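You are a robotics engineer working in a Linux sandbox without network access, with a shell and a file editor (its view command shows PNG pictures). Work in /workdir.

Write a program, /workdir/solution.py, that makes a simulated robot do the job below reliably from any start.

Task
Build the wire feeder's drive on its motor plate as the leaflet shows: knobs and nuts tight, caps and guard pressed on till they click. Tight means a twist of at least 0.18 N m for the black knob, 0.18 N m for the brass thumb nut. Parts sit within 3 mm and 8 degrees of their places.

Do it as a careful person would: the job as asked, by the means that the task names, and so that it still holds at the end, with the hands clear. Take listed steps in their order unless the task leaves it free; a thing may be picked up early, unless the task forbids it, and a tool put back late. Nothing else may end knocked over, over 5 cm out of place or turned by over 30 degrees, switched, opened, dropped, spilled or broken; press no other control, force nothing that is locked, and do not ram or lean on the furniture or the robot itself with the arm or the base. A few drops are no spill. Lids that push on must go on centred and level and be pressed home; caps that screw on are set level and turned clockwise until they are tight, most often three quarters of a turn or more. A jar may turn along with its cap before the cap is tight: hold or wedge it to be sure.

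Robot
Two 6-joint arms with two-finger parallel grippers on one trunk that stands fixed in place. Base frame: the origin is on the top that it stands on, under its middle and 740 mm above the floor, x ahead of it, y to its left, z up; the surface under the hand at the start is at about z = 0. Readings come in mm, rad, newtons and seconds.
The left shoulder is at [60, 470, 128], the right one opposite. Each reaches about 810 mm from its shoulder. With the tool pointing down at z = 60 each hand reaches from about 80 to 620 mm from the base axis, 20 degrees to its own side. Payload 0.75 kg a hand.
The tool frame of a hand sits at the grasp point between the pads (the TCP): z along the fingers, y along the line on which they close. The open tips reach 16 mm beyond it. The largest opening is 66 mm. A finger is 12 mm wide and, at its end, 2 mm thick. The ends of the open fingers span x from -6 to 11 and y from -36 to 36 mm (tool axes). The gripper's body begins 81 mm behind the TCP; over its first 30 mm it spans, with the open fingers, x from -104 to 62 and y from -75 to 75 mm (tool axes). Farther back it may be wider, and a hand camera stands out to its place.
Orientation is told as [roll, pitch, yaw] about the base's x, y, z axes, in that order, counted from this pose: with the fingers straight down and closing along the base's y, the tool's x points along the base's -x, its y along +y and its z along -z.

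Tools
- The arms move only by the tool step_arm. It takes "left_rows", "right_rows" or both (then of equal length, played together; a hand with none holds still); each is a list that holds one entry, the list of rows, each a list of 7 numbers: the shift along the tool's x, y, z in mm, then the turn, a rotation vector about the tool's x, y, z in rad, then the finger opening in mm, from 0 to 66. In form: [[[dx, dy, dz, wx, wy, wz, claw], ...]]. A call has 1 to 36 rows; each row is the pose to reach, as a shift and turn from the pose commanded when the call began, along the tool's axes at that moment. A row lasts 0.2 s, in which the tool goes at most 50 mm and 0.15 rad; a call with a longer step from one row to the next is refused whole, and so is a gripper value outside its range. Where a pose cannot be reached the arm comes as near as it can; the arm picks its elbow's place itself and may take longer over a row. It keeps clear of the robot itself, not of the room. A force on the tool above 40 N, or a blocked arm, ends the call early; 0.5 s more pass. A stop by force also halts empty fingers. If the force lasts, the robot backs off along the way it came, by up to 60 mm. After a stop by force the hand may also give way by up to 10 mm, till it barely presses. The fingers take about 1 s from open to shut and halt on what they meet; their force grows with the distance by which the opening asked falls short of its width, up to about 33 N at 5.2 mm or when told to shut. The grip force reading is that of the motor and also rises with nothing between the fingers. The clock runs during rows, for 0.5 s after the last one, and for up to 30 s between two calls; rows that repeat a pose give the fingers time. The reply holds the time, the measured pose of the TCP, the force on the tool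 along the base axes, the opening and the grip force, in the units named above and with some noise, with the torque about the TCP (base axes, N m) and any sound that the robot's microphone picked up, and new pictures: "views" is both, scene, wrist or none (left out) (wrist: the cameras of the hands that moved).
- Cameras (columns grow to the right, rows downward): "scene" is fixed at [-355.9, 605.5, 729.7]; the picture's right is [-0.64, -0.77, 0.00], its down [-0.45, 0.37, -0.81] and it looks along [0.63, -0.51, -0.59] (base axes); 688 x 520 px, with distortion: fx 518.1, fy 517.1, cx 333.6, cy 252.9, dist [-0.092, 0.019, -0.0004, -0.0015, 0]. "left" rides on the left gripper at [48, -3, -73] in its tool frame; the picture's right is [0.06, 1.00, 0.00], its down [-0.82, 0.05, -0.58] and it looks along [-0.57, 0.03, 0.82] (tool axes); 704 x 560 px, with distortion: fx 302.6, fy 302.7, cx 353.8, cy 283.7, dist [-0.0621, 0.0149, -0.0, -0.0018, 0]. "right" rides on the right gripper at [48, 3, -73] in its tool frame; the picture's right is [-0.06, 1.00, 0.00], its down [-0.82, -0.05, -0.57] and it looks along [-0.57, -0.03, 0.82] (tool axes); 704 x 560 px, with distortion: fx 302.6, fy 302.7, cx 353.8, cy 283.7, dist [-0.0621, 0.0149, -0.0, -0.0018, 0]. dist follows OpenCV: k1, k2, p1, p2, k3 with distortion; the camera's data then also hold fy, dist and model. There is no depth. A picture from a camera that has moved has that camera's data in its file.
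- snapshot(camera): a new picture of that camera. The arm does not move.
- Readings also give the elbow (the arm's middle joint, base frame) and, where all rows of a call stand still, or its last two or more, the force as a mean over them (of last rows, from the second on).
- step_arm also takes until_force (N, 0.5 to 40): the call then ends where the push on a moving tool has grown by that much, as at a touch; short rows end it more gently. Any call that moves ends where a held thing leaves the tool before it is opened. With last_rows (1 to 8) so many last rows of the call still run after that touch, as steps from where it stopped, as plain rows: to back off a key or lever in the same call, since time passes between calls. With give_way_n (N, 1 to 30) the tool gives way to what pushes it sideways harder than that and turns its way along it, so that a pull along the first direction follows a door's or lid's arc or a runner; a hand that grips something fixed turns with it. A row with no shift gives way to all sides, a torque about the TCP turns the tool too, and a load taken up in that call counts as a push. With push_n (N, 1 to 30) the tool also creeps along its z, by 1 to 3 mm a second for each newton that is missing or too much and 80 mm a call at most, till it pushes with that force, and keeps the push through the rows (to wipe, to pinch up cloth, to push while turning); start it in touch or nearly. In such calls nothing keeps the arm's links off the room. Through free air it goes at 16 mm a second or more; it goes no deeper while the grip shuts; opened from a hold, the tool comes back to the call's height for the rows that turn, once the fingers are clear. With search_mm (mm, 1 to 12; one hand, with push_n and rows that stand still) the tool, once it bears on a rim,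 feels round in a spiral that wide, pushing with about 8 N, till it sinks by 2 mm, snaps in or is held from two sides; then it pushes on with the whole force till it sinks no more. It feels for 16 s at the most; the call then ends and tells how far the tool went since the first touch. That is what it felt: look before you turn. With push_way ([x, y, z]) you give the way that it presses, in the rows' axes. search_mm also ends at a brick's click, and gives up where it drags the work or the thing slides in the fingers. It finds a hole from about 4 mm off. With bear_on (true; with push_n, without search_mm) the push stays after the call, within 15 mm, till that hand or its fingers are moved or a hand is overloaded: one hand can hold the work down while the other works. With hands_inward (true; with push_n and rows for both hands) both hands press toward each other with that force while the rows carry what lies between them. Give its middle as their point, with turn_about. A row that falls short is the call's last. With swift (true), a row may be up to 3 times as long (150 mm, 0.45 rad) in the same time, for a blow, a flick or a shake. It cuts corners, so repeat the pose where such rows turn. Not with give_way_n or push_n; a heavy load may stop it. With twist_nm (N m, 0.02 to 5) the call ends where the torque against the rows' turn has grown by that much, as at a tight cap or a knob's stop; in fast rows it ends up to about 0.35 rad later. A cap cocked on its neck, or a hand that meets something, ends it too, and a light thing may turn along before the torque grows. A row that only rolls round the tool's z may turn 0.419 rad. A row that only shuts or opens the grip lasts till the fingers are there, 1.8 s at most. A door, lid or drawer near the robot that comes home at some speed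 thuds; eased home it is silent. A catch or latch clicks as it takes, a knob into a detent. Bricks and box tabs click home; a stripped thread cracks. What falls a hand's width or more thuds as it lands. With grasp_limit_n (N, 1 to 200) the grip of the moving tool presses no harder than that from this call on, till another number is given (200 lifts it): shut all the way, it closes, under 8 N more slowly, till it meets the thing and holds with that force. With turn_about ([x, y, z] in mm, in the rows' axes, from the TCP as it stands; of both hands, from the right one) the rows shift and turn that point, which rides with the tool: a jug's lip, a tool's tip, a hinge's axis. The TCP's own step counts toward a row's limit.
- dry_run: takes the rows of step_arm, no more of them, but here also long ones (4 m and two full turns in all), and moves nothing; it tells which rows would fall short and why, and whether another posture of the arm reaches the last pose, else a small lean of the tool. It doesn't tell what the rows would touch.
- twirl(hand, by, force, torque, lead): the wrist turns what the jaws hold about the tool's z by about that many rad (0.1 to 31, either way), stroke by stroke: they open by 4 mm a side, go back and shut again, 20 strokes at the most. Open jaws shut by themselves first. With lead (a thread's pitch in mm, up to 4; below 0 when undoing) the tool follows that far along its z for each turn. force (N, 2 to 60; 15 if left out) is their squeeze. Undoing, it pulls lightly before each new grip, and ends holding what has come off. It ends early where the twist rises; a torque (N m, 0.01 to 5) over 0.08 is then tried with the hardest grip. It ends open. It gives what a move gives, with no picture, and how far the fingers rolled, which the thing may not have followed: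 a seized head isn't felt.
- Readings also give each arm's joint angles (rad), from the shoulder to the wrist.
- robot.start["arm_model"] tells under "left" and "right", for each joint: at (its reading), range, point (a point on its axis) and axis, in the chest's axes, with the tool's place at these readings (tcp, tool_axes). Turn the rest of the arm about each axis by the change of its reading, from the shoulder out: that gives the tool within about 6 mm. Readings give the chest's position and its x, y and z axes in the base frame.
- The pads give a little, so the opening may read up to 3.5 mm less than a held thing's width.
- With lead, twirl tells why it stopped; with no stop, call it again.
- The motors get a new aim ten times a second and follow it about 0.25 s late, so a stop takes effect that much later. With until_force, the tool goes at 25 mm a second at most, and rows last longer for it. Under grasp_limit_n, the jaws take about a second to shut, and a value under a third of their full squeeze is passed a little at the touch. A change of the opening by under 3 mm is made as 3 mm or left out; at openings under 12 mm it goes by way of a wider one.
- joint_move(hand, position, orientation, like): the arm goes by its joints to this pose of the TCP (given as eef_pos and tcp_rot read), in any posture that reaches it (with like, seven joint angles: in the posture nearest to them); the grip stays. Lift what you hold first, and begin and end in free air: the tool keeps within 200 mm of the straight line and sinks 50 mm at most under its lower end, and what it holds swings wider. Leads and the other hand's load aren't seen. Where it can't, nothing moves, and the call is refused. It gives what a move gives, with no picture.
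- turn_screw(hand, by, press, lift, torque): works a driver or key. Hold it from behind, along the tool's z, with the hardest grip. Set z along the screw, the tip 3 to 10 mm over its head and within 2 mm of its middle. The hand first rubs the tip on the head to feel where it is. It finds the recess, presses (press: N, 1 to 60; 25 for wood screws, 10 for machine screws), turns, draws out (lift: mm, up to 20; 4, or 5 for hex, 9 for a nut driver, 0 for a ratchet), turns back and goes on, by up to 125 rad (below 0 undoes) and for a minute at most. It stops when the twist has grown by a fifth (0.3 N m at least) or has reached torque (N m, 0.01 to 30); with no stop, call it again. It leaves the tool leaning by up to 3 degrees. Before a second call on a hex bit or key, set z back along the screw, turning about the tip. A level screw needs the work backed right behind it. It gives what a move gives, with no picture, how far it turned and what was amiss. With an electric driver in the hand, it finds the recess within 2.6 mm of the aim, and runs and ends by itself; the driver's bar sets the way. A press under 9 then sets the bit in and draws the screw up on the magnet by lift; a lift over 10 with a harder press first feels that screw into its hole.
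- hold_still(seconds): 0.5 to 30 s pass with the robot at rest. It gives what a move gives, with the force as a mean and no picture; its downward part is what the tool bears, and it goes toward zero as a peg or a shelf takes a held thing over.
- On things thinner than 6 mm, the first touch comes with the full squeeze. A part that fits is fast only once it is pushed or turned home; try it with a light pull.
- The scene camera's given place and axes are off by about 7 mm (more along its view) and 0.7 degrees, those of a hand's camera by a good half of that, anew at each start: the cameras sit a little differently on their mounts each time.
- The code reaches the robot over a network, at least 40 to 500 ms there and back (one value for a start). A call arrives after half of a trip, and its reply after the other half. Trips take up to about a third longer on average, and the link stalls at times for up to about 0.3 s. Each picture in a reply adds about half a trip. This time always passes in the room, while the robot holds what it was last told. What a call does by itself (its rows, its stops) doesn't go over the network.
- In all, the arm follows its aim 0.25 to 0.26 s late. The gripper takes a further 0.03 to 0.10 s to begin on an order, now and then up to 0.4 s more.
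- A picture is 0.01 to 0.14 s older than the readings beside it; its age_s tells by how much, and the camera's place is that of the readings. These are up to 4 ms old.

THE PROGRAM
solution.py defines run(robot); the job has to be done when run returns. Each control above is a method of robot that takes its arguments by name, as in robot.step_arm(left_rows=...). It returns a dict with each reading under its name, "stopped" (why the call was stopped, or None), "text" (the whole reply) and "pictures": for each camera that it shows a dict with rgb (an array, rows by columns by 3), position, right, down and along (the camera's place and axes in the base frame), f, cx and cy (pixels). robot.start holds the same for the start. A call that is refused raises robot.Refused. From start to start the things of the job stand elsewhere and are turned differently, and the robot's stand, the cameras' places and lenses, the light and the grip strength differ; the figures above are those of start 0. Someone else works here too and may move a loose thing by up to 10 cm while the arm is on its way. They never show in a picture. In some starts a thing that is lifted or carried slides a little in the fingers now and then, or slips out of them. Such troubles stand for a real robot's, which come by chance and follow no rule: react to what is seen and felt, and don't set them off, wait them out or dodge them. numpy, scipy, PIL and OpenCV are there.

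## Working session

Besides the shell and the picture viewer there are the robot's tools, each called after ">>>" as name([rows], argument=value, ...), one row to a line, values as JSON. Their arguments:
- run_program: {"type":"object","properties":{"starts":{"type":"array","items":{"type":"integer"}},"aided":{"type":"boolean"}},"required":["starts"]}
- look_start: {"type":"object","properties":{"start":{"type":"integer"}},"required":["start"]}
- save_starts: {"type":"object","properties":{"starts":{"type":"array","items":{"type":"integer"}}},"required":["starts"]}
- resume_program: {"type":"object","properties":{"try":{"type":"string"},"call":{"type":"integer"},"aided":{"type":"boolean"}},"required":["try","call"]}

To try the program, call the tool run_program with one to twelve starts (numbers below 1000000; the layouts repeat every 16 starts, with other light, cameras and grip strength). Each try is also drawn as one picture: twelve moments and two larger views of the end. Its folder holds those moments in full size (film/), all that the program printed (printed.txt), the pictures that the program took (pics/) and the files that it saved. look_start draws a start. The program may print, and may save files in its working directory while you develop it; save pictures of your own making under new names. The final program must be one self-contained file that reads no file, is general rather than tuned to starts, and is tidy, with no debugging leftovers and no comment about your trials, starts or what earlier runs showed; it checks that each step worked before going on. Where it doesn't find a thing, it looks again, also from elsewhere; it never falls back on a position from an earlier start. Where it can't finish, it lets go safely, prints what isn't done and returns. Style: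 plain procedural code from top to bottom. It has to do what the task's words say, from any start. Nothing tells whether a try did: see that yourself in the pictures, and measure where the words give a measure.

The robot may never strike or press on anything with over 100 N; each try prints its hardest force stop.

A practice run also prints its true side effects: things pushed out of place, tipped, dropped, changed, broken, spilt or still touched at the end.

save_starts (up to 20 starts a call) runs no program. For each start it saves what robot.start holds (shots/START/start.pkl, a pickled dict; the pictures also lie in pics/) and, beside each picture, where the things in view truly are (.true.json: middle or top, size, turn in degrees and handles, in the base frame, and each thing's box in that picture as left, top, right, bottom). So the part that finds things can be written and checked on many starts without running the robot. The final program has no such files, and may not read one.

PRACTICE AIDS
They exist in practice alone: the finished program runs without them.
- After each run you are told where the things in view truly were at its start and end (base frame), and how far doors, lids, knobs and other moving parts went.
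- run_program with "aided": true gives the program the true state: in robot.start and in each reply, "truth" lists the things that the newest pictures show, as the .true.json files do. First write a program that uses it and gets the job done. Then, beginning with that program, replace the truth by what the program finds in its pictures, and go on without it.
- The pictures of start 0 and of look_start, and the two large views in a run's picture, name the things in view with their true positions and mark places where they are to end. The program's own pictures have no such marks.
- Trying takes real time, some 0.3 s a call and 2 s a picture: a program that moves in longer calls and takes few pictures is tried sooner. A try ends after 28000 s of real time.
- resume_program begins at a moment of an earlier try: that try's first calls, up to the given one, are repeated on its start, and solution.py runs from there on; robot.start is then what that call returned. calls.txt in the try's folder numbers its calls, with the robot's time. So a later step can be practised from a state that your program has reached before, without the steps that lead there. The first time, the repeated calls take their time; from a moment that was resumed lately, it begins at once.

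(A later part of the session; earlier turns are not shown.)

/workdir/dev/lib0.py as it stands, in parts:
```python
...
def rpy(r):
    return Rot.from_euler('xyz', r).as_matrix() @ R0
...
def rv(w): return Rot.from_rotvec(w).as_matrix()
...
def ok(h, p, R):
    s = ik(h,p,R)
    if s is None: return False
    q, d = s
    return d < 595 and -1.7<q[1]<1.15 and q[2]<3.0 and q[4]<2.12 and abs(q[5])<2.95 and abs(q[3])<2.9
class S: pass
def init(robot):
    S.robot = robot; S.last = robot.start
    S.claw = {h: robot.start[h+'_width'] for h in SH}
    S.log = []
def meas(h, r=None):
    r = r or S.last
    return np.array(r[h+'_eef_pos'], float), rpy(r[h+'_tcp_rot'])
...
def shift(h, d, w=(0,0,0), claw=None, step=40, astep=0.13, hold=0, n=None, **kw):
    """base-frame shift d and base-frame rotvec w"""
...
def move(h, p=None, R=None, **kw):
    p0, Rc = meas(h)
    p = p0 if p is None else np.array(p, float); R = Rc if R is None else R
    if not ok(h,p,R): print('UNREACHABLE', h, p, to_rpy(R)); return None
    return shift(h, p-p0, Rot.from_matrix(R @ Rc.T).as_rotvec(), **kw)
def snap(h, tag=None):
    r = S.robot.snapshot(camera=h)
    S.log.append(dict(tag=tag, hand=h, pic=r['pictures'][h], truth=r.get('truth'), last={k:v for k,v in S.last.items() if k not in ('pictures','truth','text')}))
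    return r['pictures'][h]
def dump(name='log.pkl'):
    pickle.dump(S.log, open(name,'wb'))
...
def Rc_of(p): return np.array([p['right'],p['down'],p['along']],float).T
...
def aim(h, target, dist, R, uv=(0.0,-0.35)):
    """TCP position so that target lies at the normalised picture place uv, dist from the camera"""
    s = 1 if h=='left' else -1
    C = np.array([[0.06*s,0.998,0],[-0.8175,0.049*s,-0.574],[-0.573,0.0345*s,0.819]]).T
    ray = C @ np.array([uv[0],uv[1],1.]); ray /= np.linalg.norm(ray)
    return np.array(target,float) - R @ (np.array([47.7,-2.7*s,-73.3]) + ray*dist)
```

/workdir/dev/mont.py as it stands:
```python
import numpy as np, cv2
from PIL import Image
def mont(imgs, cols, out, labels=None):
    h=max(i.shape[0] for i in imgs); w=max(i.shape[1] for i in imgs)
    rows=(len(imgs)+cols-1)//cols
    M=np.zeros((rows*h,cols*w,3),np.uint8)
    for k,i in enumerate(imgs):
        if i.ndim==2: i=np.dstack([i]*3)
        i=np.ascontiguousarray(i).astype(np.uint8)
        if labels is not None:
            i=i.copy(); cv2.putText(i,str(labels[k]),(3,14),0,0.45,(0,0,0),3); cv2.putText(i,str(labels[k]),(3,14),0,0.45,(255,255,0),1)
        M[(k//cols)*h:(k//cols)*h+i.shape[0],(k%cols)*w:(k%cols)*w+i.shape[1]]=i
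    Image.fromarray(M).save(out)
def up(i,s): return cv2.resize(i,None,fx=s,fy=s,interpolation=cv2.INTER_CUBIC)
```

View /workdir/pics/t.png

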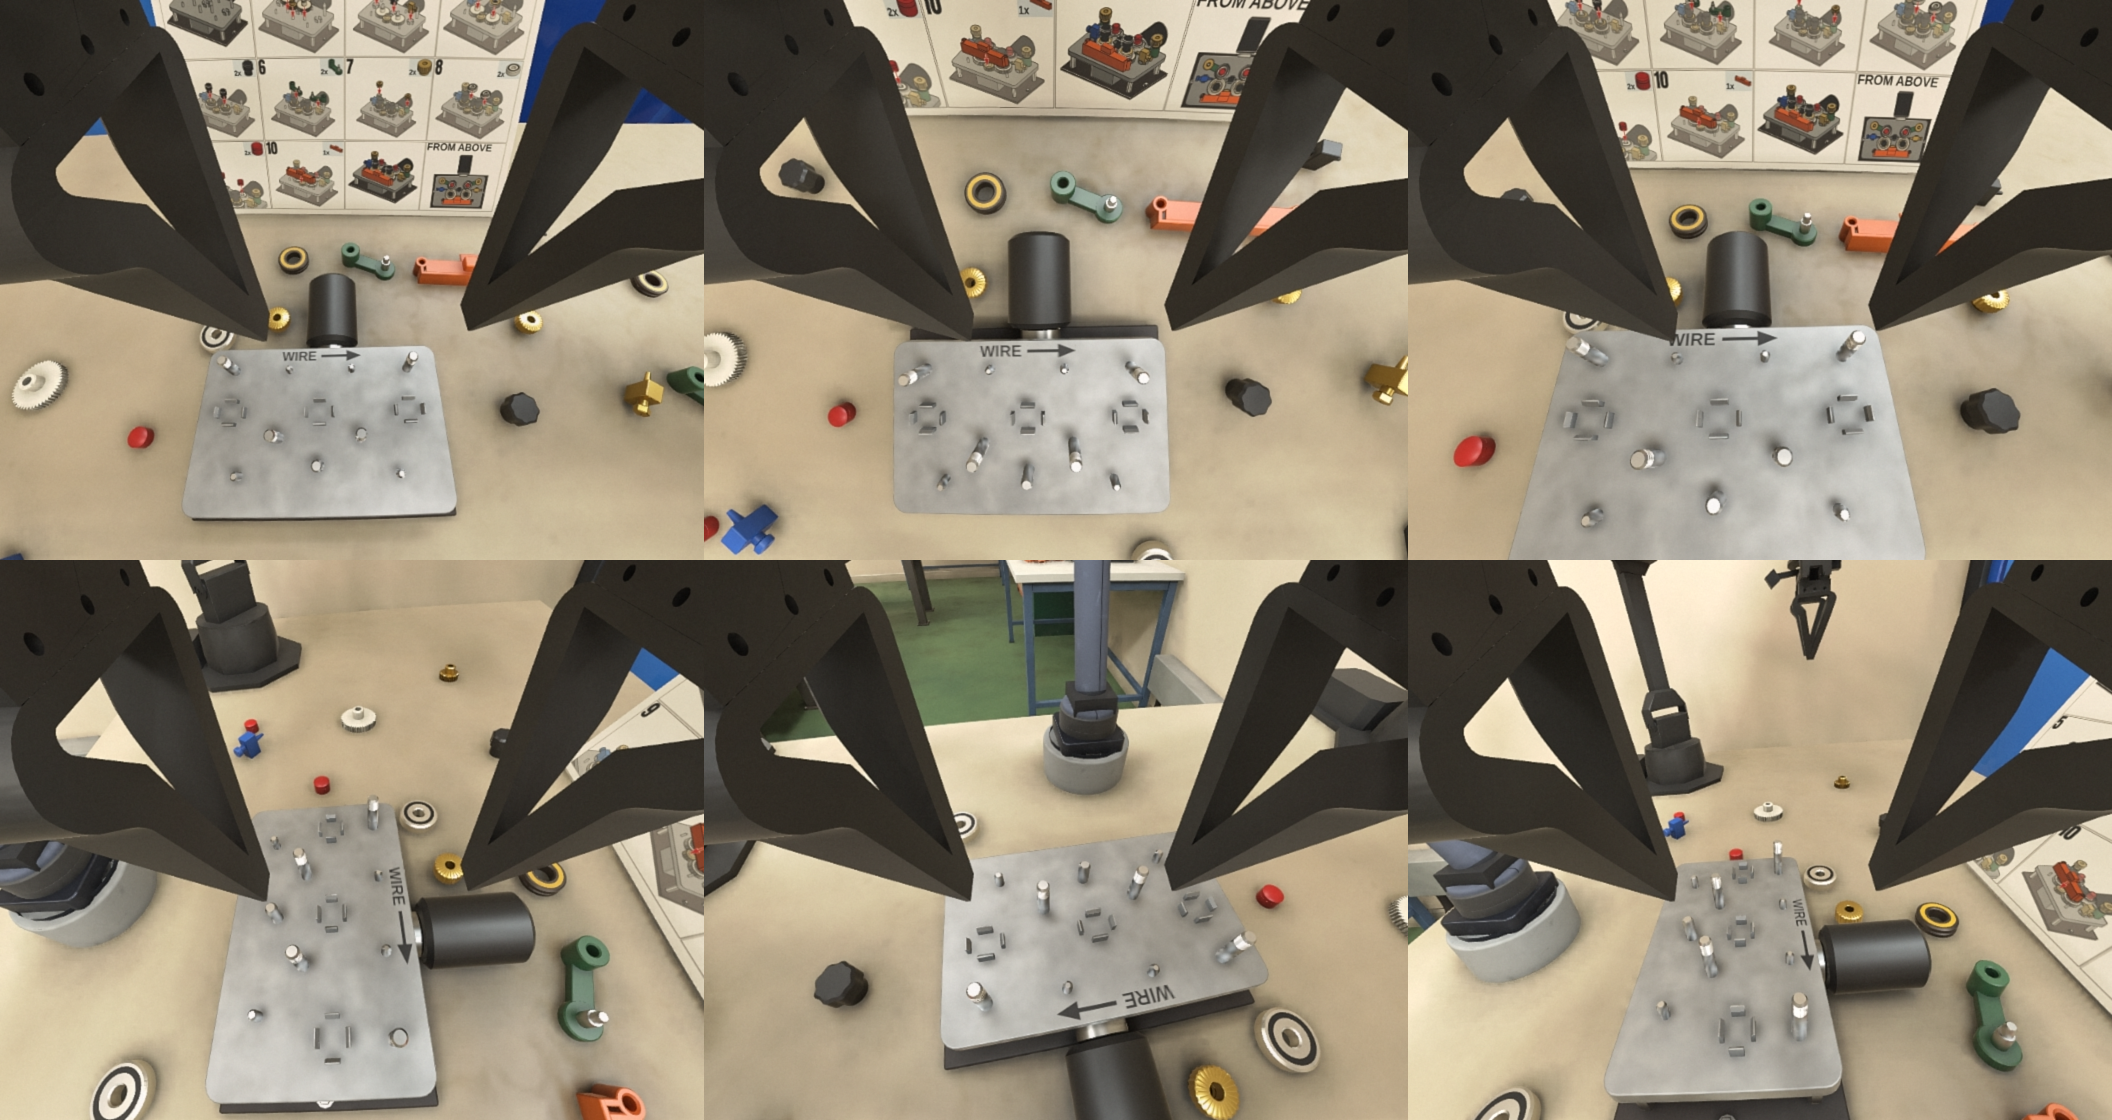

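```bash
cd /workdir/dev; cat > ba0.py <<'EOF'
from lib0 import *
from mont import *
from scipy.optimize import least_squares
def proj(p, R, t, X):
    Y=(np.asarray(X,float)-t)@R
    x=Y[...,0]/Y[...,2]; y=Y[...,1]/Y[...,2]; r2=x*x+y*y
    k1,k2,p1,p2,_=p['dist']; g=1+k1*r2+k2*r2*r2
    return np.stack([p['f']*(x*g+2*p1*x*y+p2*(r2+2*x*x))+p['cx'], p['fy']*(y*g+p1*(r2+2*y*y)+2*p2*x*y)+p['cy']],-1)
a=np.linspace(0,2*np.pi,48,endpoint=False)
def cyl(*rz): return np.concatenate([np.c_[r*np.cos(a),r*np.sin(a),np.full(48,z)] for r,z in rz])
SHP={'yellow drive roll':cyl((18,0),(18,12)),'silver pressure roll':cyl((18,0),(18,12)),'red cap':cyl((9,0),(9,14)),'black knob':cyl((10,0),(13.5,16),(13.5,28)),'white gear':cyl((22,0),(22,10),(7,22)),'brass thumb nut':cyl((9,0),(13,6),(13,18)),'brass pinion':cyl((13,0),(13,10),(7,20))}
def fit_boxes(l):
    p=l['pic']; R=Rc_of(p); U,_,V=np.linalg.svd(R); R=U@V; t=p['position']
    T=[x for x in l['truth'] if x['name'] in SHP and 'box' in x]
    def res(x):
        Rr=rv(x[:3])@R; o=[]
        for th in T:
            q=proj(p,Rr,t+x[3:],SHP[th['name']]+[th['centre'][0],th['centre'][1],0])
            o+=list(np.r_[q.min(0),q.max(0)]-th['box'])
        return np.r_[o,x[3:]/30]
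    s=least_squares(res,np.zeros(6),loss='soft_l1',f_scale=2); s=least_squares(res,s.x,loss='cauchy',f_scale=1.0)
    return rv(s.x[:3])@R,t+s.x[3:],s,T
if __name__=='__main__':
    L=pickle.load(open('../runs/004_start3/log.pkl','rb'))
    print(L[-1]['truth'][0], L[-1]['truth'][5])
    for l in L:
        if l['tag']!='plate': continue
        R,t,s,T=fit_boxes(l)
        print(len(T),np.degrees(s.x[:3]).round(2),s.x[3:].round(1),np.median(np.abs(s.fun)).round(2))
EOF
python3 ba0.py
```

```text
{'name': 'brass pinion', 'centre': [410.0, 355.0, 10.0], 'size': [27.0, 27.0, 20.0], 'yaw': 70.0, 'tilt': 0, 'foot_top_z': [0.0, 20.0]} {'name': 'yellow drive roll', 'centre': [407.0, -9.0, 6.0], 'size': [37.0, 37.0, 12.0], 'yaw': -130.0, 'tilt': 0, 'foot_top_z': [0.0, 12.0]}
0 [0. 0. 0.] [0. 0. 0.] 0.0
0 [0. 0. 0.] [0. 0. 0.] 0.0
0 [0. 0. 0.] [0. 0. 0.] 0.0
0 [0. 0. 0.] [0. 0. 0.] 0.0
0 [0. 0. 0.] [0. 0. 0.] 0.0
0 [0. 0. 0.] [0. 0. 0.] 0.0
0 [0. 0. 0.] [0. 0. 0.] 0.0
0 [0. 0. 0.] [0. 0. 0.] 0.0
0 [0. 0. 0.] [0. 0. 0.] 0.0
0 [0. 0. 0.] [0. 0. 0.] 0.0
0 [0. 0. 0.] [0. 0. 0.] 0.0
0 [0. 0. 0.] [0. 0. 0.] 0.0
```

```bash
cd /workdir/dev; cat > ba1.py <<'EOF'
from ba0 import *
from scipy.ndimage import map_coordinates, gaussian_filter
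L=pickle.load(open('../runs/004_start3/log.pkl','rb'))
P=[l for l in L if l['tag']=='plate']
def outline(W,H,r,step=3):
    pts=[];nr=[]
    for sx,sy,a0 in ((1,1,0),(-1,1,90),(-1,-1,180),(1,-1,270)):
        for t in np.radians(a0+np.linspace(10,80,5)):
            pts.append([sx*(H/2-r)+r*np.cos(t),sy*(W/2-r)+r*np.sin(t)]); nr.append([np.cos(t),np.sin(t)])
    for s in (1,-1):
        for u in np.linspace(-1,1,56): pts.append([s*H/2,u*(W/2-r)]); nr.append([s,0])
        for u in np.linspace(-1,1,36): pts.append([u*(H/2-r),s*W/2]); nr.append([0,s])
    return np.c_[pts,np.zeros(len(pts))],np.c_[nr,np.zeros(len(pts))]
def samp(im,uv): return cv2.remap(im,uv[...,0].astype(np.float32),uv[...,1].astype(np.float32),cv2.INTER_CUBIC,borderValue=0)
def plateness(rgb):
    f=rgb.astype(np.float32); s=f.sum(2)+30
    c=(f[...,2]-f[...,0])/s
    return np.clip((c+0.05)/0.03,0,1)*np.clip((s-230)/80,0,1)
poses=[]
C0=np.array([245.,-78.,45.]); 
for l in P:
    p=l['pic']; R=Rc_of(p); U,_,V=np.linalg.svd(R); R=U@V; t=p['position']-C0
    pl=plateness(p['rgb']); X,N=outline(196,126,10)
    dark=cv2.dilate((p['rgb'].max(2)<75).astype(np.uint8),np.ones((3,3))).astype(np.float32)
    for rng in (30,30,15,8,4):
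        uv=proj(p,R,t,X); n=proj(p,R,t,X+N*0.1)-uv
        tg=proj(p,R,t,X+np.cross([0,0,1],N)*0.1)-uv; nn=np.c_[tg[:,1],-tg[:,0]]; nn*=np.sign((nn*n).sum(1))[:,None]; nn/=np.linalg.norm(nn,axis=1)[:,None]
        s=np.arange(-rng-4,rng+4.1,0.5)
        pr=samp(pl,uv[:,None]+nn[:,None]*s[None,:,None])
        g=-gaussian_filter(pr,(0,3),order=(0,1)); k=g.argmax(1); good=(g.max(1)>0.05)&(uv[:,0]>5)&(uv[:,0]<698)&(uv[:,1]>5)&(uv[:,1]<555)
        q=uv+nn*s[k][:,None]
        f=lambda x:np.r_[((proj(p,rv(x[:3])@R,t+x[3:],X[good])-q[good])*nn[good]).sum(1),x[:3]*20,x[3:]*0.1]
        x=least_squares(f,np.zeros(6),loss='cauchy',f_scale=max(1,rng/6)).x
        R=rv(x[:3])@R; t=t+x[3:]
    poses.append((R,t)); print(good.sum(),np.median(np.abs(f(x))).round(2),np.degrees(Rot.from_matrix(R@Rc_of(p).T).as_rotvec()).round(2),(p['position']-t).round(1))
pickle.dump(poses,open('poses0.pkl','wb'))
gx,gy=np.meshgrid(np.arange(75,-75,-0.33),np.arange(110,-110,-0.33),indexing='ij')
ims=[samp(l['pic']['rgb'],proj(l['pic'],R,t,np.dstack([gx,gy,0*gx]))) for l,(R,t) in zip(P,poses)]
mont(ims[:9],3,'../pics/t.png')
EOF
python3 ba1.py
```

```text
204 0.41 [ 0.94 -2.01  1.8 ] [242.  -45.8  43.2]
204 0.32 [2.63 8.3  1.69] [192.2 -45.1  44.3]
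200 0.35 [3.54 7.12 1.43] [196.7 -42.7  45.2]
50 0.41 [ 4.03 34.61  0.92] [119.4 -78.9  90.2]
143 0.21 [ 1.36 -4.1   1.14] [247.1 -47.3  40.8]
101 0.07 [ 1.98 28.7   0.54] [144.7 -80.4 100. ]
111 0.13 [1.64 3.35 1.07] [216.8 -65.1  39.8]
103 0.31 [ 1.91 25.61  0.47] [171.2 -79.3 123.3]
91 0.14 [ 1.36 22.22  0.73] [162.6 -81.2  98.8]
91 0.12 [ 1.35 22.3   0.7 ] [162.3 -81.3  98.7]
90 0.09 [ 1.29 22.29  0.78] [162.2 -81.6  98.6]
165 0.2 [2.56 2.37 0.82] [220.  -42.   40.2]
```

View /workdir/pics/t.png

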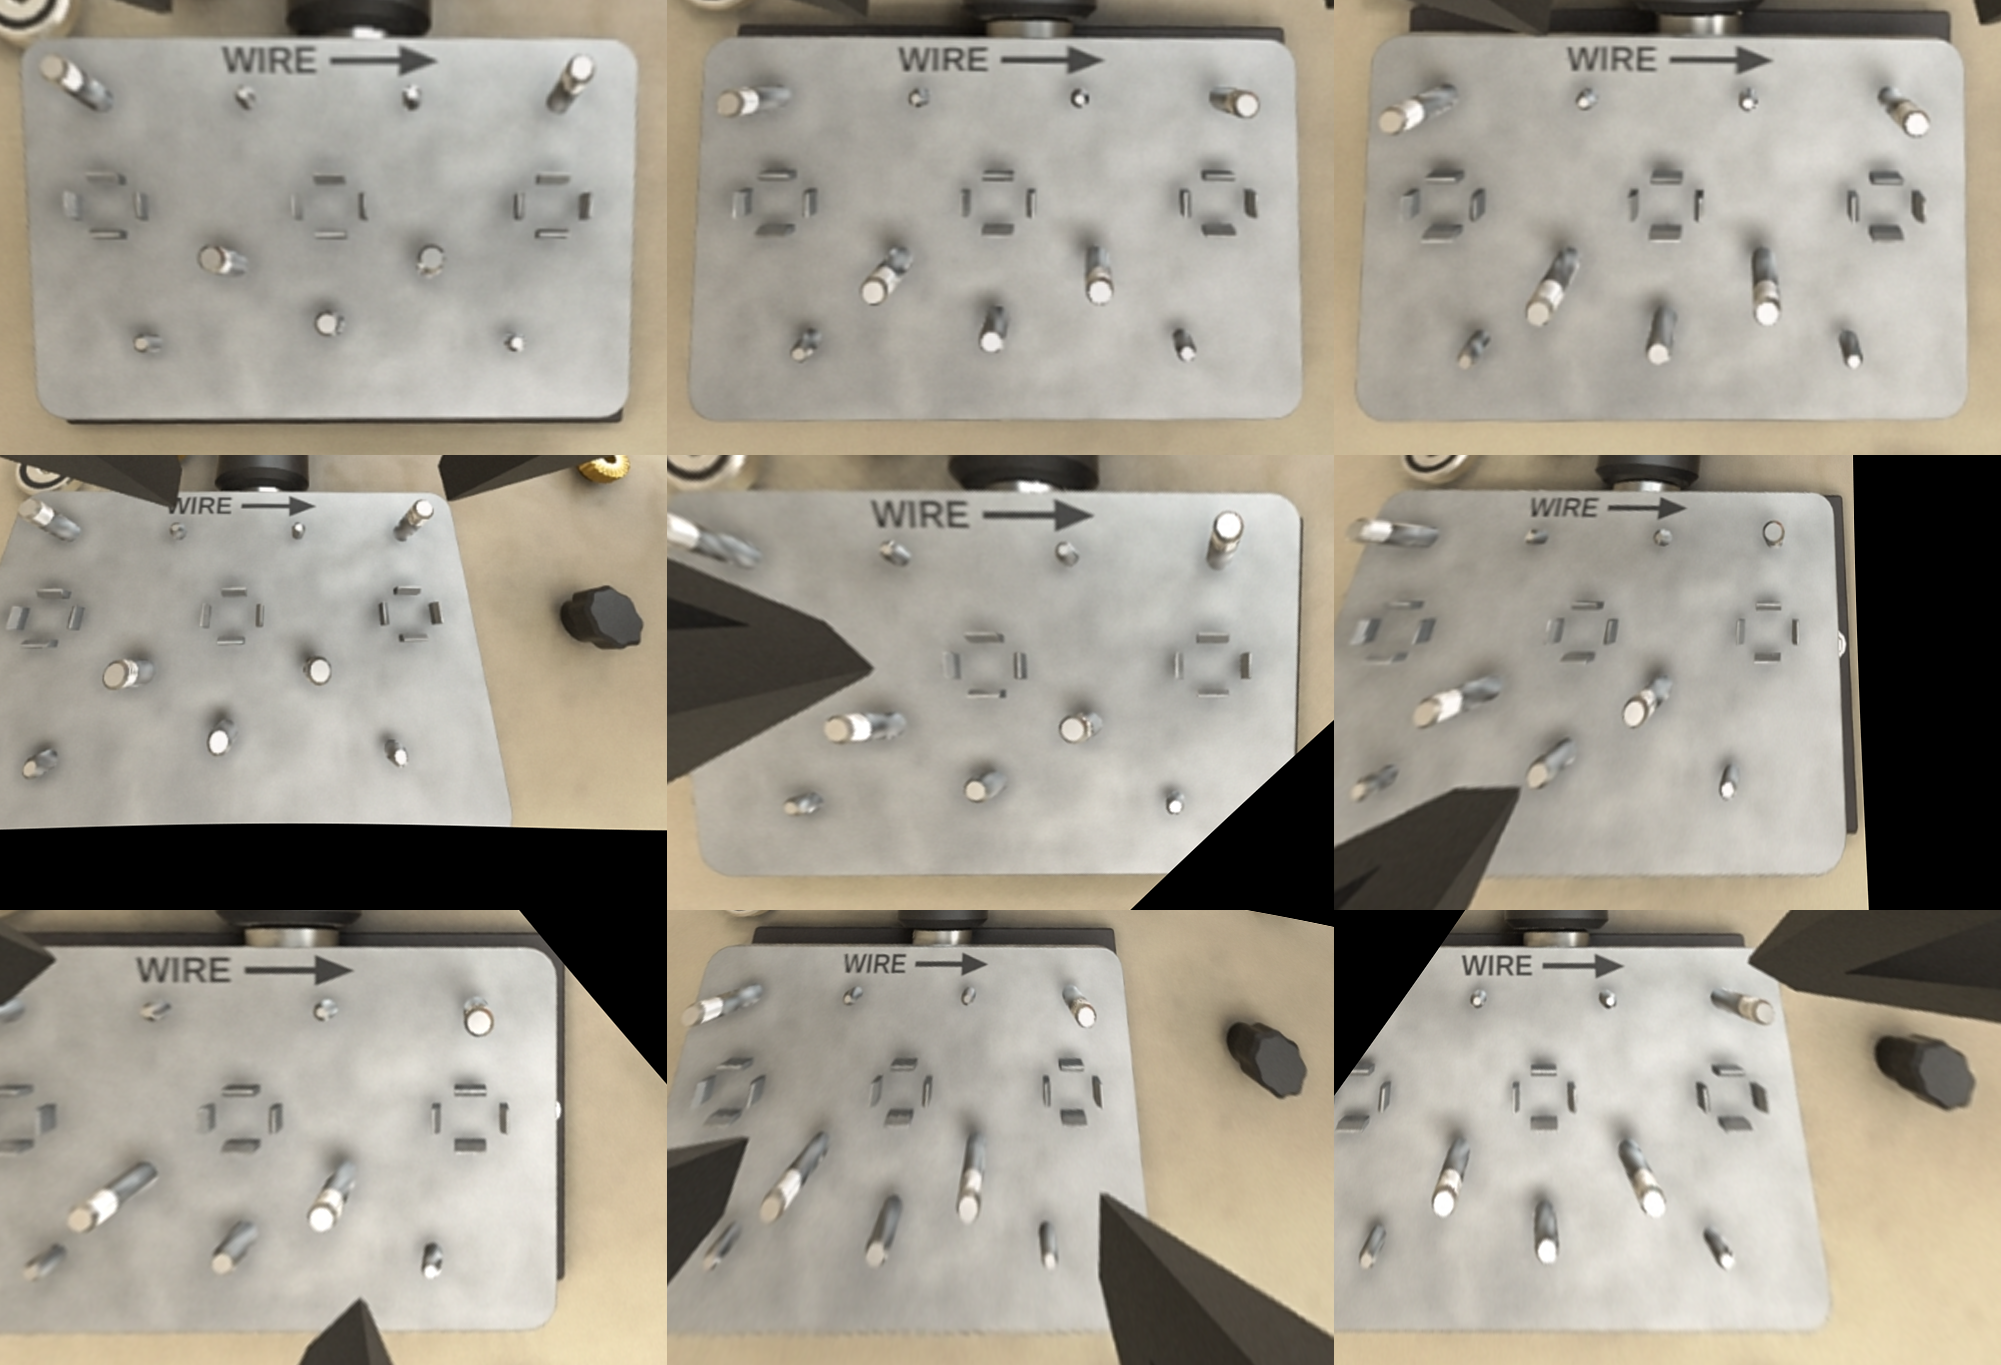

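```bash
cd /workdir/dev; cat > ba2.py <<'EOF'
from ba0 import *
from scipy.ndimage import gaussian_filter
L=pickle.load(open('../runs/004_start3/log.pkl','rb'))
P=[l for l in L if l['tag']=='plate']
poses=pickle.load(open('poses0.pkl','rb'))
def samp(im,uv): return cv2.remap(im,uv[...,0].astype(np.float32),uv[...,1].astype(np.float32),cv2.INTER_CUBIC,borderValue=0)
CL=[dict(AL=(55,68),AR=(580,69),SL=(245,96),SR=(412,96),GL=(212,259),GR=(431,258),P=(327,323),FL=(143,343),FR=(516,343),T=(437,61)),
dict(AL=(730,103),AR=(1246,103),SL=(918,98),SR=(1081,99),GL=(874,292),GR=(1100,290),P=(991,340),FL=(798,353),FR=(1188,353),T=(1104,60)),
dict(AL=(1392,121),AR=(1917,122),SL=(1584,101),SR=(1749,102),GL=(1539,311),GR=(1767,311),P=(1659,351),FL=(1464,362),FR=(1854,360),T=(1773,60)),
dict(AL=(32,511),AR=(423,511),SR=(298,529),GL=(116,675),GR=(320,671),P=(219,742),FL=(32,768),FR=(401,756),T=(316,506)),
dict(AR=(1228,524),SL=(888,549),SR=(1064,551),GL=(838,729),GR=(1072,729),P=(976,790),FL=(793,805),FR=(1175,805),T=(1093,516)),
dict(AL=(1363,529),AR=(1773,532),SR=(1662,537),GL=(1424,714),GR=(1634,714),P=(1537,777),FR=(1728,789),T=(1686,508)),
dict(AR=(479,1021),SR=(321,1012),GL=(80,1218),GR=(321,1217),P=(223,1259),FR=(431,1264),T=(354,970)),
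dict(AL=(692,1014),AR=(1086,1015),GL=(770,1210),GR=(968,1209),P=(876,1254),FR=(1051,1260),T=(988,964)),
dict(AR=(1763,1012),GL=(1444,1202),GR=(1654,1202),P=(1547,1249),FL=(1368,1259),FR=(1727,1261),SL=(1478,1001),SR=(1609,1002),T=(1625,966))]
obs=[]
for i,c in enumerate(CL):
    for k,(u,v) in c.items():
        X=np.array([75-0.33*(v-455*(i//3)),110-0.33*(u-667*(i%3)),0]); obs.append((i,k,proj(P[i]['pic'],*poses[i],X)))
names=['W','H','r','Ax','Ay','Az','Sx','Sy','Sz','Gx','Gy','Gz','Px','Pz','Fx','Fy','Fz','Tx','Ty']
g0=np.array([196,126,10,42,74,32,42,27,6,-10,33,32,-32,18,-38,62,10,55,-35.])
def pts(g):
    d=dict(zip(names,g)); o={}
    for k in 'ASGF':
        o[k+'L']=[d[k+'x'],d[k+'y'],d[k+'z']]; o[k+'R']=[d[k+'x'],-d[k+'y'],d[k+'z']]
    o['P']=[d['Px'],0,d['Pz']]; o['T']=[d['Tx'],d['Ty'],0]
    return o
def outline(W,H,r):
    pts=[];nr=[]
    for sx,sy,a0 in ((1,1,0),(-1,1,90),(-1,-1,180),(1,-1,270)):
        for t in np.radians(a0+np.linspace(10,80,5)):
            pts.append([sx*(H/2-r)+r*np.cos(t),sy*(W/2-r)+r*np.sin(t)]); nr.append([np.cos(t),np.sin(t)])
    for s in (1,-1):
        for u in np.linspace(-1,1,56): pts.append([s*H/2,u*(W/2-r)]); nr.append([s,0])
        for u in np.linspace(-1,1,36): pts.append([u*(H/2-r),s*W/2]); nr.append([0,s])
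    return np.c_[pts,np.zeros(len(pts))],np.c_[nr,np.zeros(len(pts))]
n=9; C0=np.array([245.,-46,43])
base=[]
for l in P:
    U,_,V=np.linalg.svd(Rc_of(l['pic'])); base.append((U@V,l['pic']['position']-C0))
E=[None]*n
def pose(x,i): y=x[len(names)+6*i:][:6]; return rv(y[:3])@base[i][0],base[i][1]+y[3:]
def f(x):
    Q=pts(x[:len(names)]); o=[]; ps=[pose(x,i) for i in range(n)]
    for i,k,uv in obs: o.append(proj(P[i]['pic'],*ps[i],Q[k])-uv)
    X,N=outline(*x[:3])
    for i in range(n):
        if E[i] is not None:
            good,q,nn=E[i]; o.append(((proj(P[i]['pic'],*ps[i],X[good])-q[good])*nn[good]).sum(1)*0.7)
    o.append((x[:3]-g0[:3])*[10,0.01,0.01]); o.append((x[3:len(names)]-g0[3:])*0.003); o.append(x[len(names):]*0.003)
    return np.concatenate(o)
x=np.r_[g0,np.zeros(6*n)]
x=least_squares(f,x).x
for rng in (12,5,3):
    for i in range(n):
        p=P[i]['pic']; R,t=pose(x,i); X,N=outline(*x[:3])
        im=p['rgb'].astype(np.float32); im=np.dstack([im.mean(2)*0.5,(im[...,2]-im[...,0])*1.5])
        uv=proj(p,R,t,X); nr=proj(p,R,t,X+N*0.1)-uv
        tg=proj(p,R,t,X+np.cross([0,0,1],N)*0.1)-uv; nn=np.c_[tg[:,1],-tg[:,0]]; nn*=np.sign((nn*nr).sum(1))[:,None]; nn/=np.linalg.norm(nn,axis=1)[:,None]
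        s=np.arange(-rng,rng+.1,0.1)
        pr=samp(im,uv[:,None]+nn[:,None]*s[None,:,None])
        g=np.linalg.norm(gaussian_filter(pr,(0,8,0),order=(0,1,0),mode='nearest'),axis=2); k=g.argmax(1)
        good=(g.max(1)>0.4)&(uv[:,0]>5)&(uv[:,0]<698)&(uv[:,1]>5)&(uv[:,1]<555)&(((t-X)*N).sum(1)<0)&(pr[:,0,0]>50)
        E[i]=(good,uv+nn*s[k][:,None],nn)
    x=least_squares(f,x,loss='cauchy',f_scale=max(0.4,rng/6)).x
    print(dict(zip(names,x[:len(names)].round(2).tolist())),np.median(np.abs(f(x))))
for i in range(n): y=x[len(names)+6*i:][:6]; print(np.degrees(y[:3]).round(2),y[3:].round(1))
pickle.dump([pose(x,i) for i in range(n)],open('poses1.pkl','wb'))
gx,gy=np.meshgrid(np.arange(250,-200,-0.8),np.arange(330,-330,-0.8),indexing='ij')
ims=[samp(P[i]['pic']['rgb'],proj(P[i]['pic'],*pose(x,i),np.dstack([gx,gy,0*gx-31]))) for i in (0,2,5,7)]
mont(ims,2,'../pics/t.png')
EOF
python3 ba2.py
```

```text
{'W': 196.0, 'H': 121.76, 'r': 11.38, 'Ax': 41.35, 'Ay': 72.44, 'Az': 33.76, 'Sx': 41.02, 'Sy': 25.86, 'Sz': 8.04, 'Gx': -10.38, 'Gy': 31.23, 'Gz': 33.11, 'Px': -29.16, 'Pz': 18.8, 'Fx': -35.33, 'Fy': 58.89, 'Fz': 11.88, 'Tx': 53.46, 'Ty': -33.97} 0.1511445238346607
{'W': 196.0, 'H': 121.4, 'r': 9.99, 'Ax': 41.34, 'Ay': 72.62, 'Az': 33.78, 'Sx': 41.03, 'Sy': 25.86, 'Sz': 7.81, 'Gx': -10.5, 'Gy': 31.31, 'Gz': 32.69, 'Px': -29.2, 'Pz': 18.54, 'Fx': -35.32, 'Fy': 58.89, 'Fz': 11.95, 'Tx': 53.45, 'Ty': -34.18} 0.07965062648733616
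{'W': 196.0, 'H': 121.38, 'r': 9.95, 'Ax': 41.34, 'Ay': 72.61, 'Az': 33.93, 'Sx': 41.03, 'Sy': 25.84, 'Sz': 7.72, 'Gx': -10.52, 'Gy': 31.31, 'Gz': 32.66, 'Px': -29.19, 'Pz': 18.56, 'Fx': -35.29, 'Fy': 58.92, 'Fz': 12.16, 'Tx': 53.43, 'Ty': -34.22} 0.07241239016189309
[0.33 3.92 1.63] [32.1  3.  -0.1]
[1.63 3.48 1.98] [31.3  3.   1.3]
[2.37 3.22 2.01] [31.7  1.8  2.2]
[0.37 3.94 0.91] [31.5  5.4  1. ]
[0.44 3.49 0.93] [26.6  3.4 -0.1]
[0.73 3.6  1.08] [26.  -0.7 -3. ]
[1.04 3.43 1.11] [26.4 -4.4 -5.2]
[1.07 3.67 1.11] [29.8 -5.9 -6. ]
[0.86 3.96 1.15] [34.9 -3.2 -4.1]
```

View /workdir/pics/t.png

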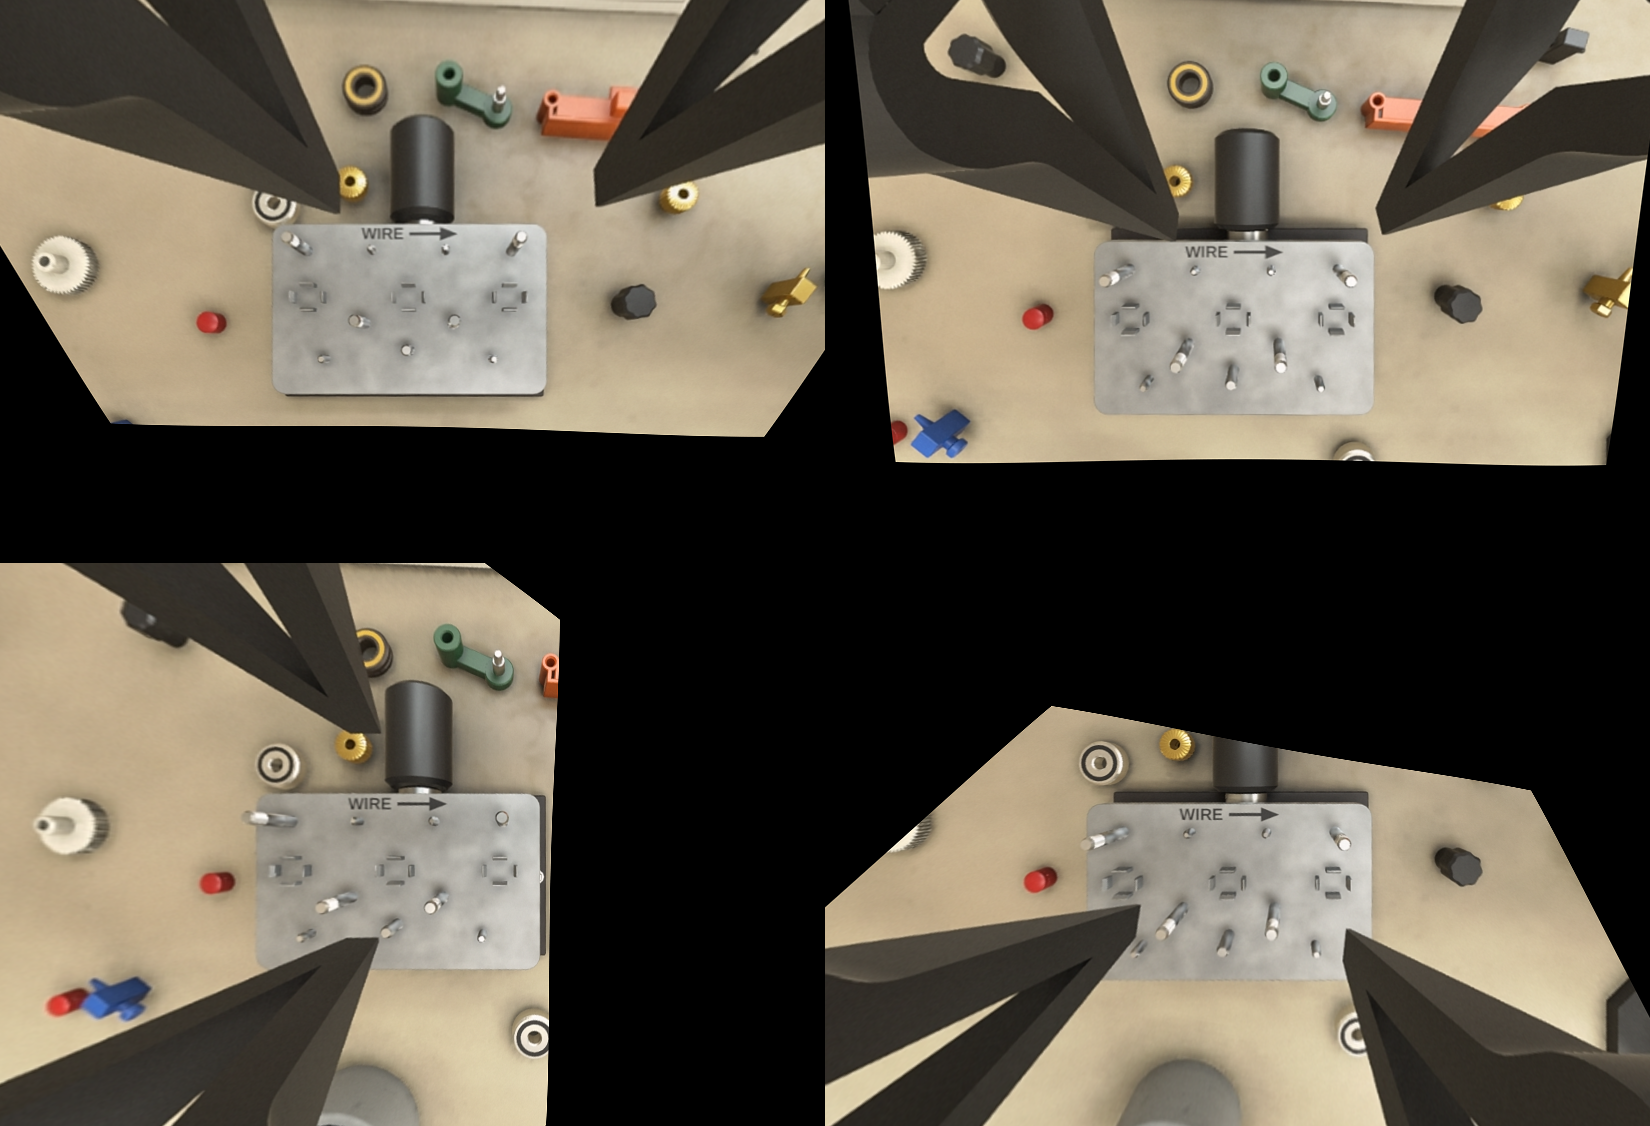

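```bash
cd /workdir/dev; cat > ba3.py <<'EOF'
from ba0 import *
L=pickle.load(open('../runs/004_start3/log.pkl','rb'))
P=[l for l in L if l['tag']=='plate']
poses=pickle.load(open('poses1.pkl','rb'))
TR=dict(y=(407,-9,12),n=(324,1,18),k=(225,-229,28),s1=(309,67,12),s2=(81,-149,12),g=(258,246,22))
CL={0:((0,0),dict(y=(365,85),n=(350,181),k=(638,300),s1=(273,205),g=(45,262))),2:((825,0),dict(y=(1189,82),n=(1176,180),k=(1465,307))),5:((0,563),dict(n=(350,745),s1=(276,765),s2=(534,1038),g=(43,825))),7:((825,563),dict(s1=(1099,762),n=(1174,744),k=(1466,868)))}
obs=[]
for i,(o,c) in CL.items():
    for k,(u,v) in c.items(): obs.append((i,k,proj(P[i]['pic'],*poses[i],np.array([250-0.8*(v-o[1]),330-0.8*(u-o[0]),-31]))))
def f(x): return np.concatenate([proj(P[i]['pic'],*poses[i],((np.array(TR[k])-x[:3])@rv([0,0,x[3]]))/x[4])-uv for i,k,uv in obs])
s=least_squares(f,[220,-46,43,0,1]); print(s.x,s.fun.round(1))
x=s.x
for l,(R,t) in zip(P,poses):
    Rw=rv([0,0,x[3]])@R; tw=x[:3]+rv([0,0,x[3]])@t*x[4]; p=l['pic']
    E=Rw@Rc_of(p).T; tcp,_=meas('right',l['last'])
    print(np.degrees(Rot.from_matrix(E).as_rotvec()).round(2),'cam',(tw-p['position']).round(1),'tcp',(tw+E@(tcp-p['position'])-tcp).round(1),l['last']['right_joint angles'])
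EOF
python3 ba3.py
```

```text
[ 2.16903918e+02 -4.98024401e+01  5.03021729e+01 -1.88759851e-03
  1.01471988e+00] [ 0.9  0.3  0.1 -0.1 -1.3 -0.6  0.1  1.8  0.8  0.3  0.1  0.2  1.  -0.8
 -0.4  1.3 -1.  -0.1 -0.3  0.5 -1.3 -0.3  0.3  0.4  0.8  1.   1.3 -0.7
 -1.   1.2]
[0.33 3.91 1.52] cam [ 3.6 -1.1 11. ] tcp [-1.4  0.5  7.9] [1.157, 0.243, 0.0, 1.244, -0.009, 1.649, 1.15]
[1.64 3.48 1.87] cam [ 4.  -1.2 12.1] tcp [-1.   1.9 10.7] [0.941, 0.475, 0.0, 1.044, 0.239, 1.787, 0.976]
[2.38 3.22 1.9 ] cam [ 4.8 -2.4 12.7] tcp [ 0.   1.4 12.3] [0.866, 0.604, 0.0, 0.927, 0.365, 1.894, 0.939]
[0.37 3.94 0.8 ] cam [ 3.3  1.4 11. ] tcp [-1.7  2.5  8.1] [1.117, 0.311, 0.0, 1.412, 0.012, 1.44, 1.101]
[0.44 3.49 0.82] cam [-1.6 -1.3 10. ] tcp [-6.6 -0.2  8.3] [1.124, 0.283, 0.0, 1.414, -0.01, 1.454, 0.333]
[0.74 3.6  0.97] cam [-1.8 -5.7  7.2] tcp [-7.2 -4.8  7.8] [1.127, 0.281, 0.0, 1.395, -0.005, 1.463, -0.443]
[1.04 3.43 1.01] cam [-1.  -9.4  4.9] tcp [-5.9 -8.6  7.6] [1.129, 0.281, 0.0, 1.395, -0.002, 1.461, -1.168]
[1.07 3.67 1.  ] cam [  2.8 -10.5   4.1] tcp [ -1.9 -10.    7.5] [1.129, 0.279, 0.0, 1.403, 0.005, 1.456, -1.876]
[0.87 3.96 1.05] cam [ 7.7 -7.   6. ] tcp [ 3.5 -6.5  7.5] [1.127, 0.279, 0.0, 1.405, 0.002, 1.457, -3.046]
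```

```bash
cd /workdir; cat dev/lib0.py > solution.py; cat >> solution.py <<'EOF'
def run(robot):
    init(robot)
    for h,y in (('left',480),('right',-620)):
        move(h,[300,y*0.7,250],rpy([0,0,0]))
        move(h,[330,y*1.15 if h=='left' else y,130],rpy([0,0.55,0]))
        for w in (66,56,46,36,26,16,8,0):
            shift(h,[0,0,0],claw=w,hold=3); snap(h,f'finger')
            print(h,w,S.last[h+'_width'],S.last[h+'_grip_force'])
        shift(h,[0,0,0],claw=66,hold=3)
        move(h,[300,y*0.6,220],rpy([0,0,0]))
    T={'right':dict(guard=(385,-205,15),brass=(235,-358,14),black=(435,-315,14),gear=(377,-345,11),yellow=(361,-443,6),green=(228,-430,16),knob=(225,-229,14),nut=(310,-262,9),silver=(81,-149,6)),'left':dict(pinion=(410,355,10),blue=(117,197,14),cap=(108,249,7))}
    for h in T:
        s=1 if h=='left' else -1
        for k,c in T[h].items():
            for yaw,pit,d,v in ((0,0.25,150,-0.35),(-s*1.57,0,135,-0.25),(-s*0.7,-0.65,150,-0.3),(s*0.9,-0.65,150,-0.3))+(((3.0*-s,-0.5,170,-0.3),(0,-0.6,170,-0.3)) if k in('guard','green') else ()):
                R=rv([0,0,yaw])@rpy([0,pit,0]); P=aim(h,c,d+(20 if k=='guard' else 0),R,uv=(0,v))
                P[2]=max(P[2],60)
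                if k=='knob' and yaw>1: P[2]+=20
                if not ok(h,P,R): print('skip',k,yaw); continue
                up=meas(h)[0]; up[2]=140; move(h,up)
                move(h,[P[0],P[1],140],R); move(h,P,R); snap(h,k)
        up=meas(h)[0]; up[2]=200; move(h,up); move(h,[300,s*380,200],rpy([0,0,0]))
    h='right'
    move(h,[215,-50,190],rpy([0,0,0])); move(h,[215,-50,190],rpy([0,0,0]))
    for d in ([20,0,0],[-20,0,0],[-20,0,0],[20,0,0],[0,20,0],[0,-20,0],[0,-20,0],[0,20,0],[0,0,20],[0,0,-20],[0,0,-20],[0,0,20]):
        p0,R=meas(h); shift(h,d); p1,R1=meas(h); snap(h,'back'); print(d,(p1-p0).round(1),np.degrees(Rot.from_matrix(R1@R.T).as_rotvec()).round(2),S.last[h+'_contact_force'])
    for d in [[1,0,0]]*6+[[-1,0,0]]*8+[[0,1,0]]*6+[[0,-1,0]]*8+[[0,0,-1]]*6+[[0,0,1]]*8+[[0,0,0]]*3:
        p0,R=meas(h); shift(h,d); p1,R1=meas(h); print(d,(p1-p0).round(1),np.degrees(Rot.from_matrix(R1@R.T).as_rotvec()).round(2),S.last[h+'_contact_force'])
    dump()
EOF
```

```text
(no output)
```

>>> run_program(starts=[3], aided=true)

```text
start 3: the program ran to its end; ended at 457 s after 318 calls; force stops 0; side effects: none; picture: runs/005_start3/film.png
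truly, at the start (base frame, mm): brass pinion middle [410.0, 355.0, 10.0], turned 70.0 degrees; blue inlet guide middle [117.0, 197.0, 14.0], turned 52.0 degrees; black middle guide middle [435.0, -315.0, 14.0], turned 75.0 degrees; brass outlet guide middle [235.0, -358.0, 14.0], turned -37.0 degrees; white gear middle [258.0, 246.0, 11.0], turned 159.0 degrees; yellow drive roll middle [407.0, -9.0, 6.0], turned -130.0 degrees; green pressure arm middle [398.0, -100.0, 16.0], turned -114.0 degrees; silver pressure roll middle [309.0, 67.0, 6.0], turned -155.0 degrees; white gear middle [377.0, -345.0, 11.0], turned -91.0 degrees; yellow drive roll middle [361.0, -443.0, 6.0], turned -33.0 degrees; green pressure arm middle [228.0, -430.0, 16.0], turned -135.0 degrees; silver pressure roll middle [81.0, -149.0, 6.0], turned -151.0 degrees; black knob middle [426.0, 164.0, 14.0], turned -61.0 degrees; red cap middle [108.0, 249.0, 7.0], turned -145.0 degrees; brass thumb nut middle [324.0, 1.0, 9.0], turned -116.0 degrees; black knob middle [225.0, -229.0, 14.0], turned -125.0 degrees
truly, at the end (base frame, mm): brass pinion middle [410.0, 355.0, 10.0], turned 70.0 degrees; blue inlet guide middle [117.0, 197.0, 14.0], turned 52.0 degrees; black middle guide middle [435.0, -315.0, 14.0], turned 75.0 degrees; brass outlet guide middle [235.0, -358.0, 14.0], turned -37.0 degrees; white gear middle [258.0, 246.0, 11.0], turned 159.0 degrees; yellow drive roll middle [407.0, -9.0, 6.0], turned -130.0 degrees; green pressure arm middle [398.0, -100.0, 16.0], turned -114.0 degrees; silver pressure roll middle [309.0, 67.0, 6.0], turned -155.0 degrees; white gear middle [377.0, -345.0, 11.0], turned -91.0 degrees; yellow drive roll middle [361.0, -443.0, 6.0], turned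 -33.0 degrees; green pressure arm middle [228.0, -430.0, 16.0], turned -135.0 degrees; silver pressure roll middle [81.0, -149.0, 6.0], turned -151.0 degrees; black knob middle [426.0, 164.0, 14.0], turned -61.0 degrees; red cap middle [108.0, 249.0, 7.0], turned -145.0 degrees; brass thumb nut middle [324.0, 1.0, 9.0], turned -116.0 degrees; black knob middle [225.0, -229.0, 14.0], turned -125.0 degrees
1.7]
[1, 0, 0] [1.8 0.5 0.1] [0.   0.06 0.  ] [-2.3, -3.9, -1.8]
[1, 0, 0] [ 0.6 -0.3  0.2] [0. 0. 0.] [-1.6, -3.0, -2.0]
[1, 0, 0] [ 0.6 -0.1 -0.2] [-0.   -0.06 -0.  ] [-1.2, -3.1, -1.6]
[-1, 0, 0] [0.  0.1 0.1] [0. 0. 0.] [-0.8, -2.8, -1.2]
[-1, 0, 0] [0.1 0.1 0.1] [0. 0. 0.] [-0.8, -2.2, -0.8]
[-1, 0, 0] [ 0.   0.1 -0.1] [0. 0. 0.] [-1.0, -0.2, 0.1]
[-1, 0, 0] [-0.4  0.1 -0.1] [0.   0.06 0.  ] [0.9, 1.0, 1.5]
[-1, 0, 0] [-0.4  0.1  0.2] [0. 0. 0.] [0.2, 1.2, 1.6]
[-1, 0, 0] [-1.7  0.6 -0.1] [ 0.   -0.   -0.11] [1.1, 1.1, 0.6]
[-1, 0, 0] [-0.1 -0.1 -0.1] [-0.11  0.   -0.  ] [0.3, 1.7, 0.0]
[-1, 0, 0] [-0.9  0.  -0.8] [0. 0. 0.] [0.2, 1.6, 1.2]
[0, 1, 0] [-0.8  0.  -0.3] [-0.11  0.    0.06] [0.4, 1.9, 0.9]
[0, 1, 0] [-0.5  0.  -0.2] [0. 0. 0.] [-0.7, -1.3, -0.3]
[0, 1, 0] [-0.4  0.9  1.1] [ 0.11 -0.    0.  ] [-1.4, -4.2, -1.0]
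[0, 1, 0] [ 0.3  1.5 -0.2] [ 0.11 -0.   -0.06] [-1.5, -4.1, -1.5]
[0, 1, 0] [0.3 0.6 0. ] [0. 0. 0.] [-0.1, -3.5, -2.6]
[0, 1, 0] [-0.4  1.   0. ] [0. 0. 0.] [-1.5, -3.3, -1.5]
[0, -1, 0] [0.  0.1 0.1] [0. 0. 0.] [-0.2, -3.4, -0.7]
[0, -1, 0] [0.  0.1 0. ] [0. 0. 0.] [0.4, 1.2, 0.7]
[0, -1, 0] [-0.4 -0.5 -0.8] [-0.23  0.    0.06] [0.6, 1.1, 1.2]
[0, -1, 0] [-0.2 -0.8 -0.9] [-0.06  0.11 -0.  ] [0.5, 2.0, 1.1]
[0, -1, 0] [-0.4 -1.  -1.8] [-0.34  0.12 -0.06] [1.2, 3.4, 1.5]
[0, -1, 0] [-0.3 -1.  -1.2] [-0.17  0.12  0.  ] [1.3, 4.0, 1.2]
[0, -1, 0] [-0.2 -0.2 -1. ] [-0.11 -0.06  0.06] [1.4, 4.3, 1.1]
[0, -1, 0] [-0.2 -0.3 -1. ] [0. 0. 0.] [1.2, 3.8, 0.9]
[0, 0, -1] [ 0.6 -1.  -0.8] [0. 0. 0.] [1.4, 4.8, 0.5]
[0, 0, -1] [0.1 0.2 0. ] [0. 0. 0.] [1.2, 4.9, 1.7]
[0, 0, -1] [-0.2 -0.6 -1.8] [0. 0. 0.] [1.6, 4.0, 1.0]
[0, 0, -1] [ 0.  -0.1 -0.1] [0. 0. 0.] [2.3, 3.7, 1.1]
[0, 0, -1] [ 0.1  0.3 -0.1] [ 0.11 -0.06 -0.  ] [1.4, 3.3, 1.2]
[0, 0, -1] [ 0.1 -0.4 -1.7] [ 0.    0.11 -0.  ] [0.8, 3.3, 1.2]
[0, 0, 1] [-0.1 -0.1  0. ] [0. 0. 0.] [2.5, 2.7, 0.3]
[0, 0, 1] [ 0.  -0.1  0.1] [0. 0. 0.] [1.0, 1.4, 0.2]
[0, 0, 1] [-0.1 -0.2  0.2] [0. 0. 0.] [0.1, 1.8, -1.4]
[0, 0, 1] [-0.3 -0.8  0.3] [-0.23  0.06 -0.06] [0.0, -0.3, -1.1]
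[0, 0, 1] [0.4 0.5 1.4] [ 0.11 -0.12 -0.  ] [-0.5, -0.8, -1.7]
[0, 0, 1] [-0.2 -0.4  0.4] [-0.11  0.12  0.  ] [-0.1, -0.8, -2.3]
[0, 0, 1] [-0.2  0.3  2.4] [-0.   -0.11 -0.  ] [-0.4, -1.5, -1.5]
[0, 0, 1] [0.1 0.  0.3] [ 0.11 -0.   -0.  ] [0.1, 0.0, -1.6]
[0, 0, 0] [ 0.1 -0.1  0.2] [0. 0. 0.] [-0.1, 0.1, -0.9]
[0, 0, 0] [0.  0.1 0.3] [0. 0. 0.] [0.7, 0.3, -1.5]
[0, 0, 0] [ 0.  -0.1  0.3] [ 0.11 -0.    0.06] [0.1, 0.4, -1.7]
```

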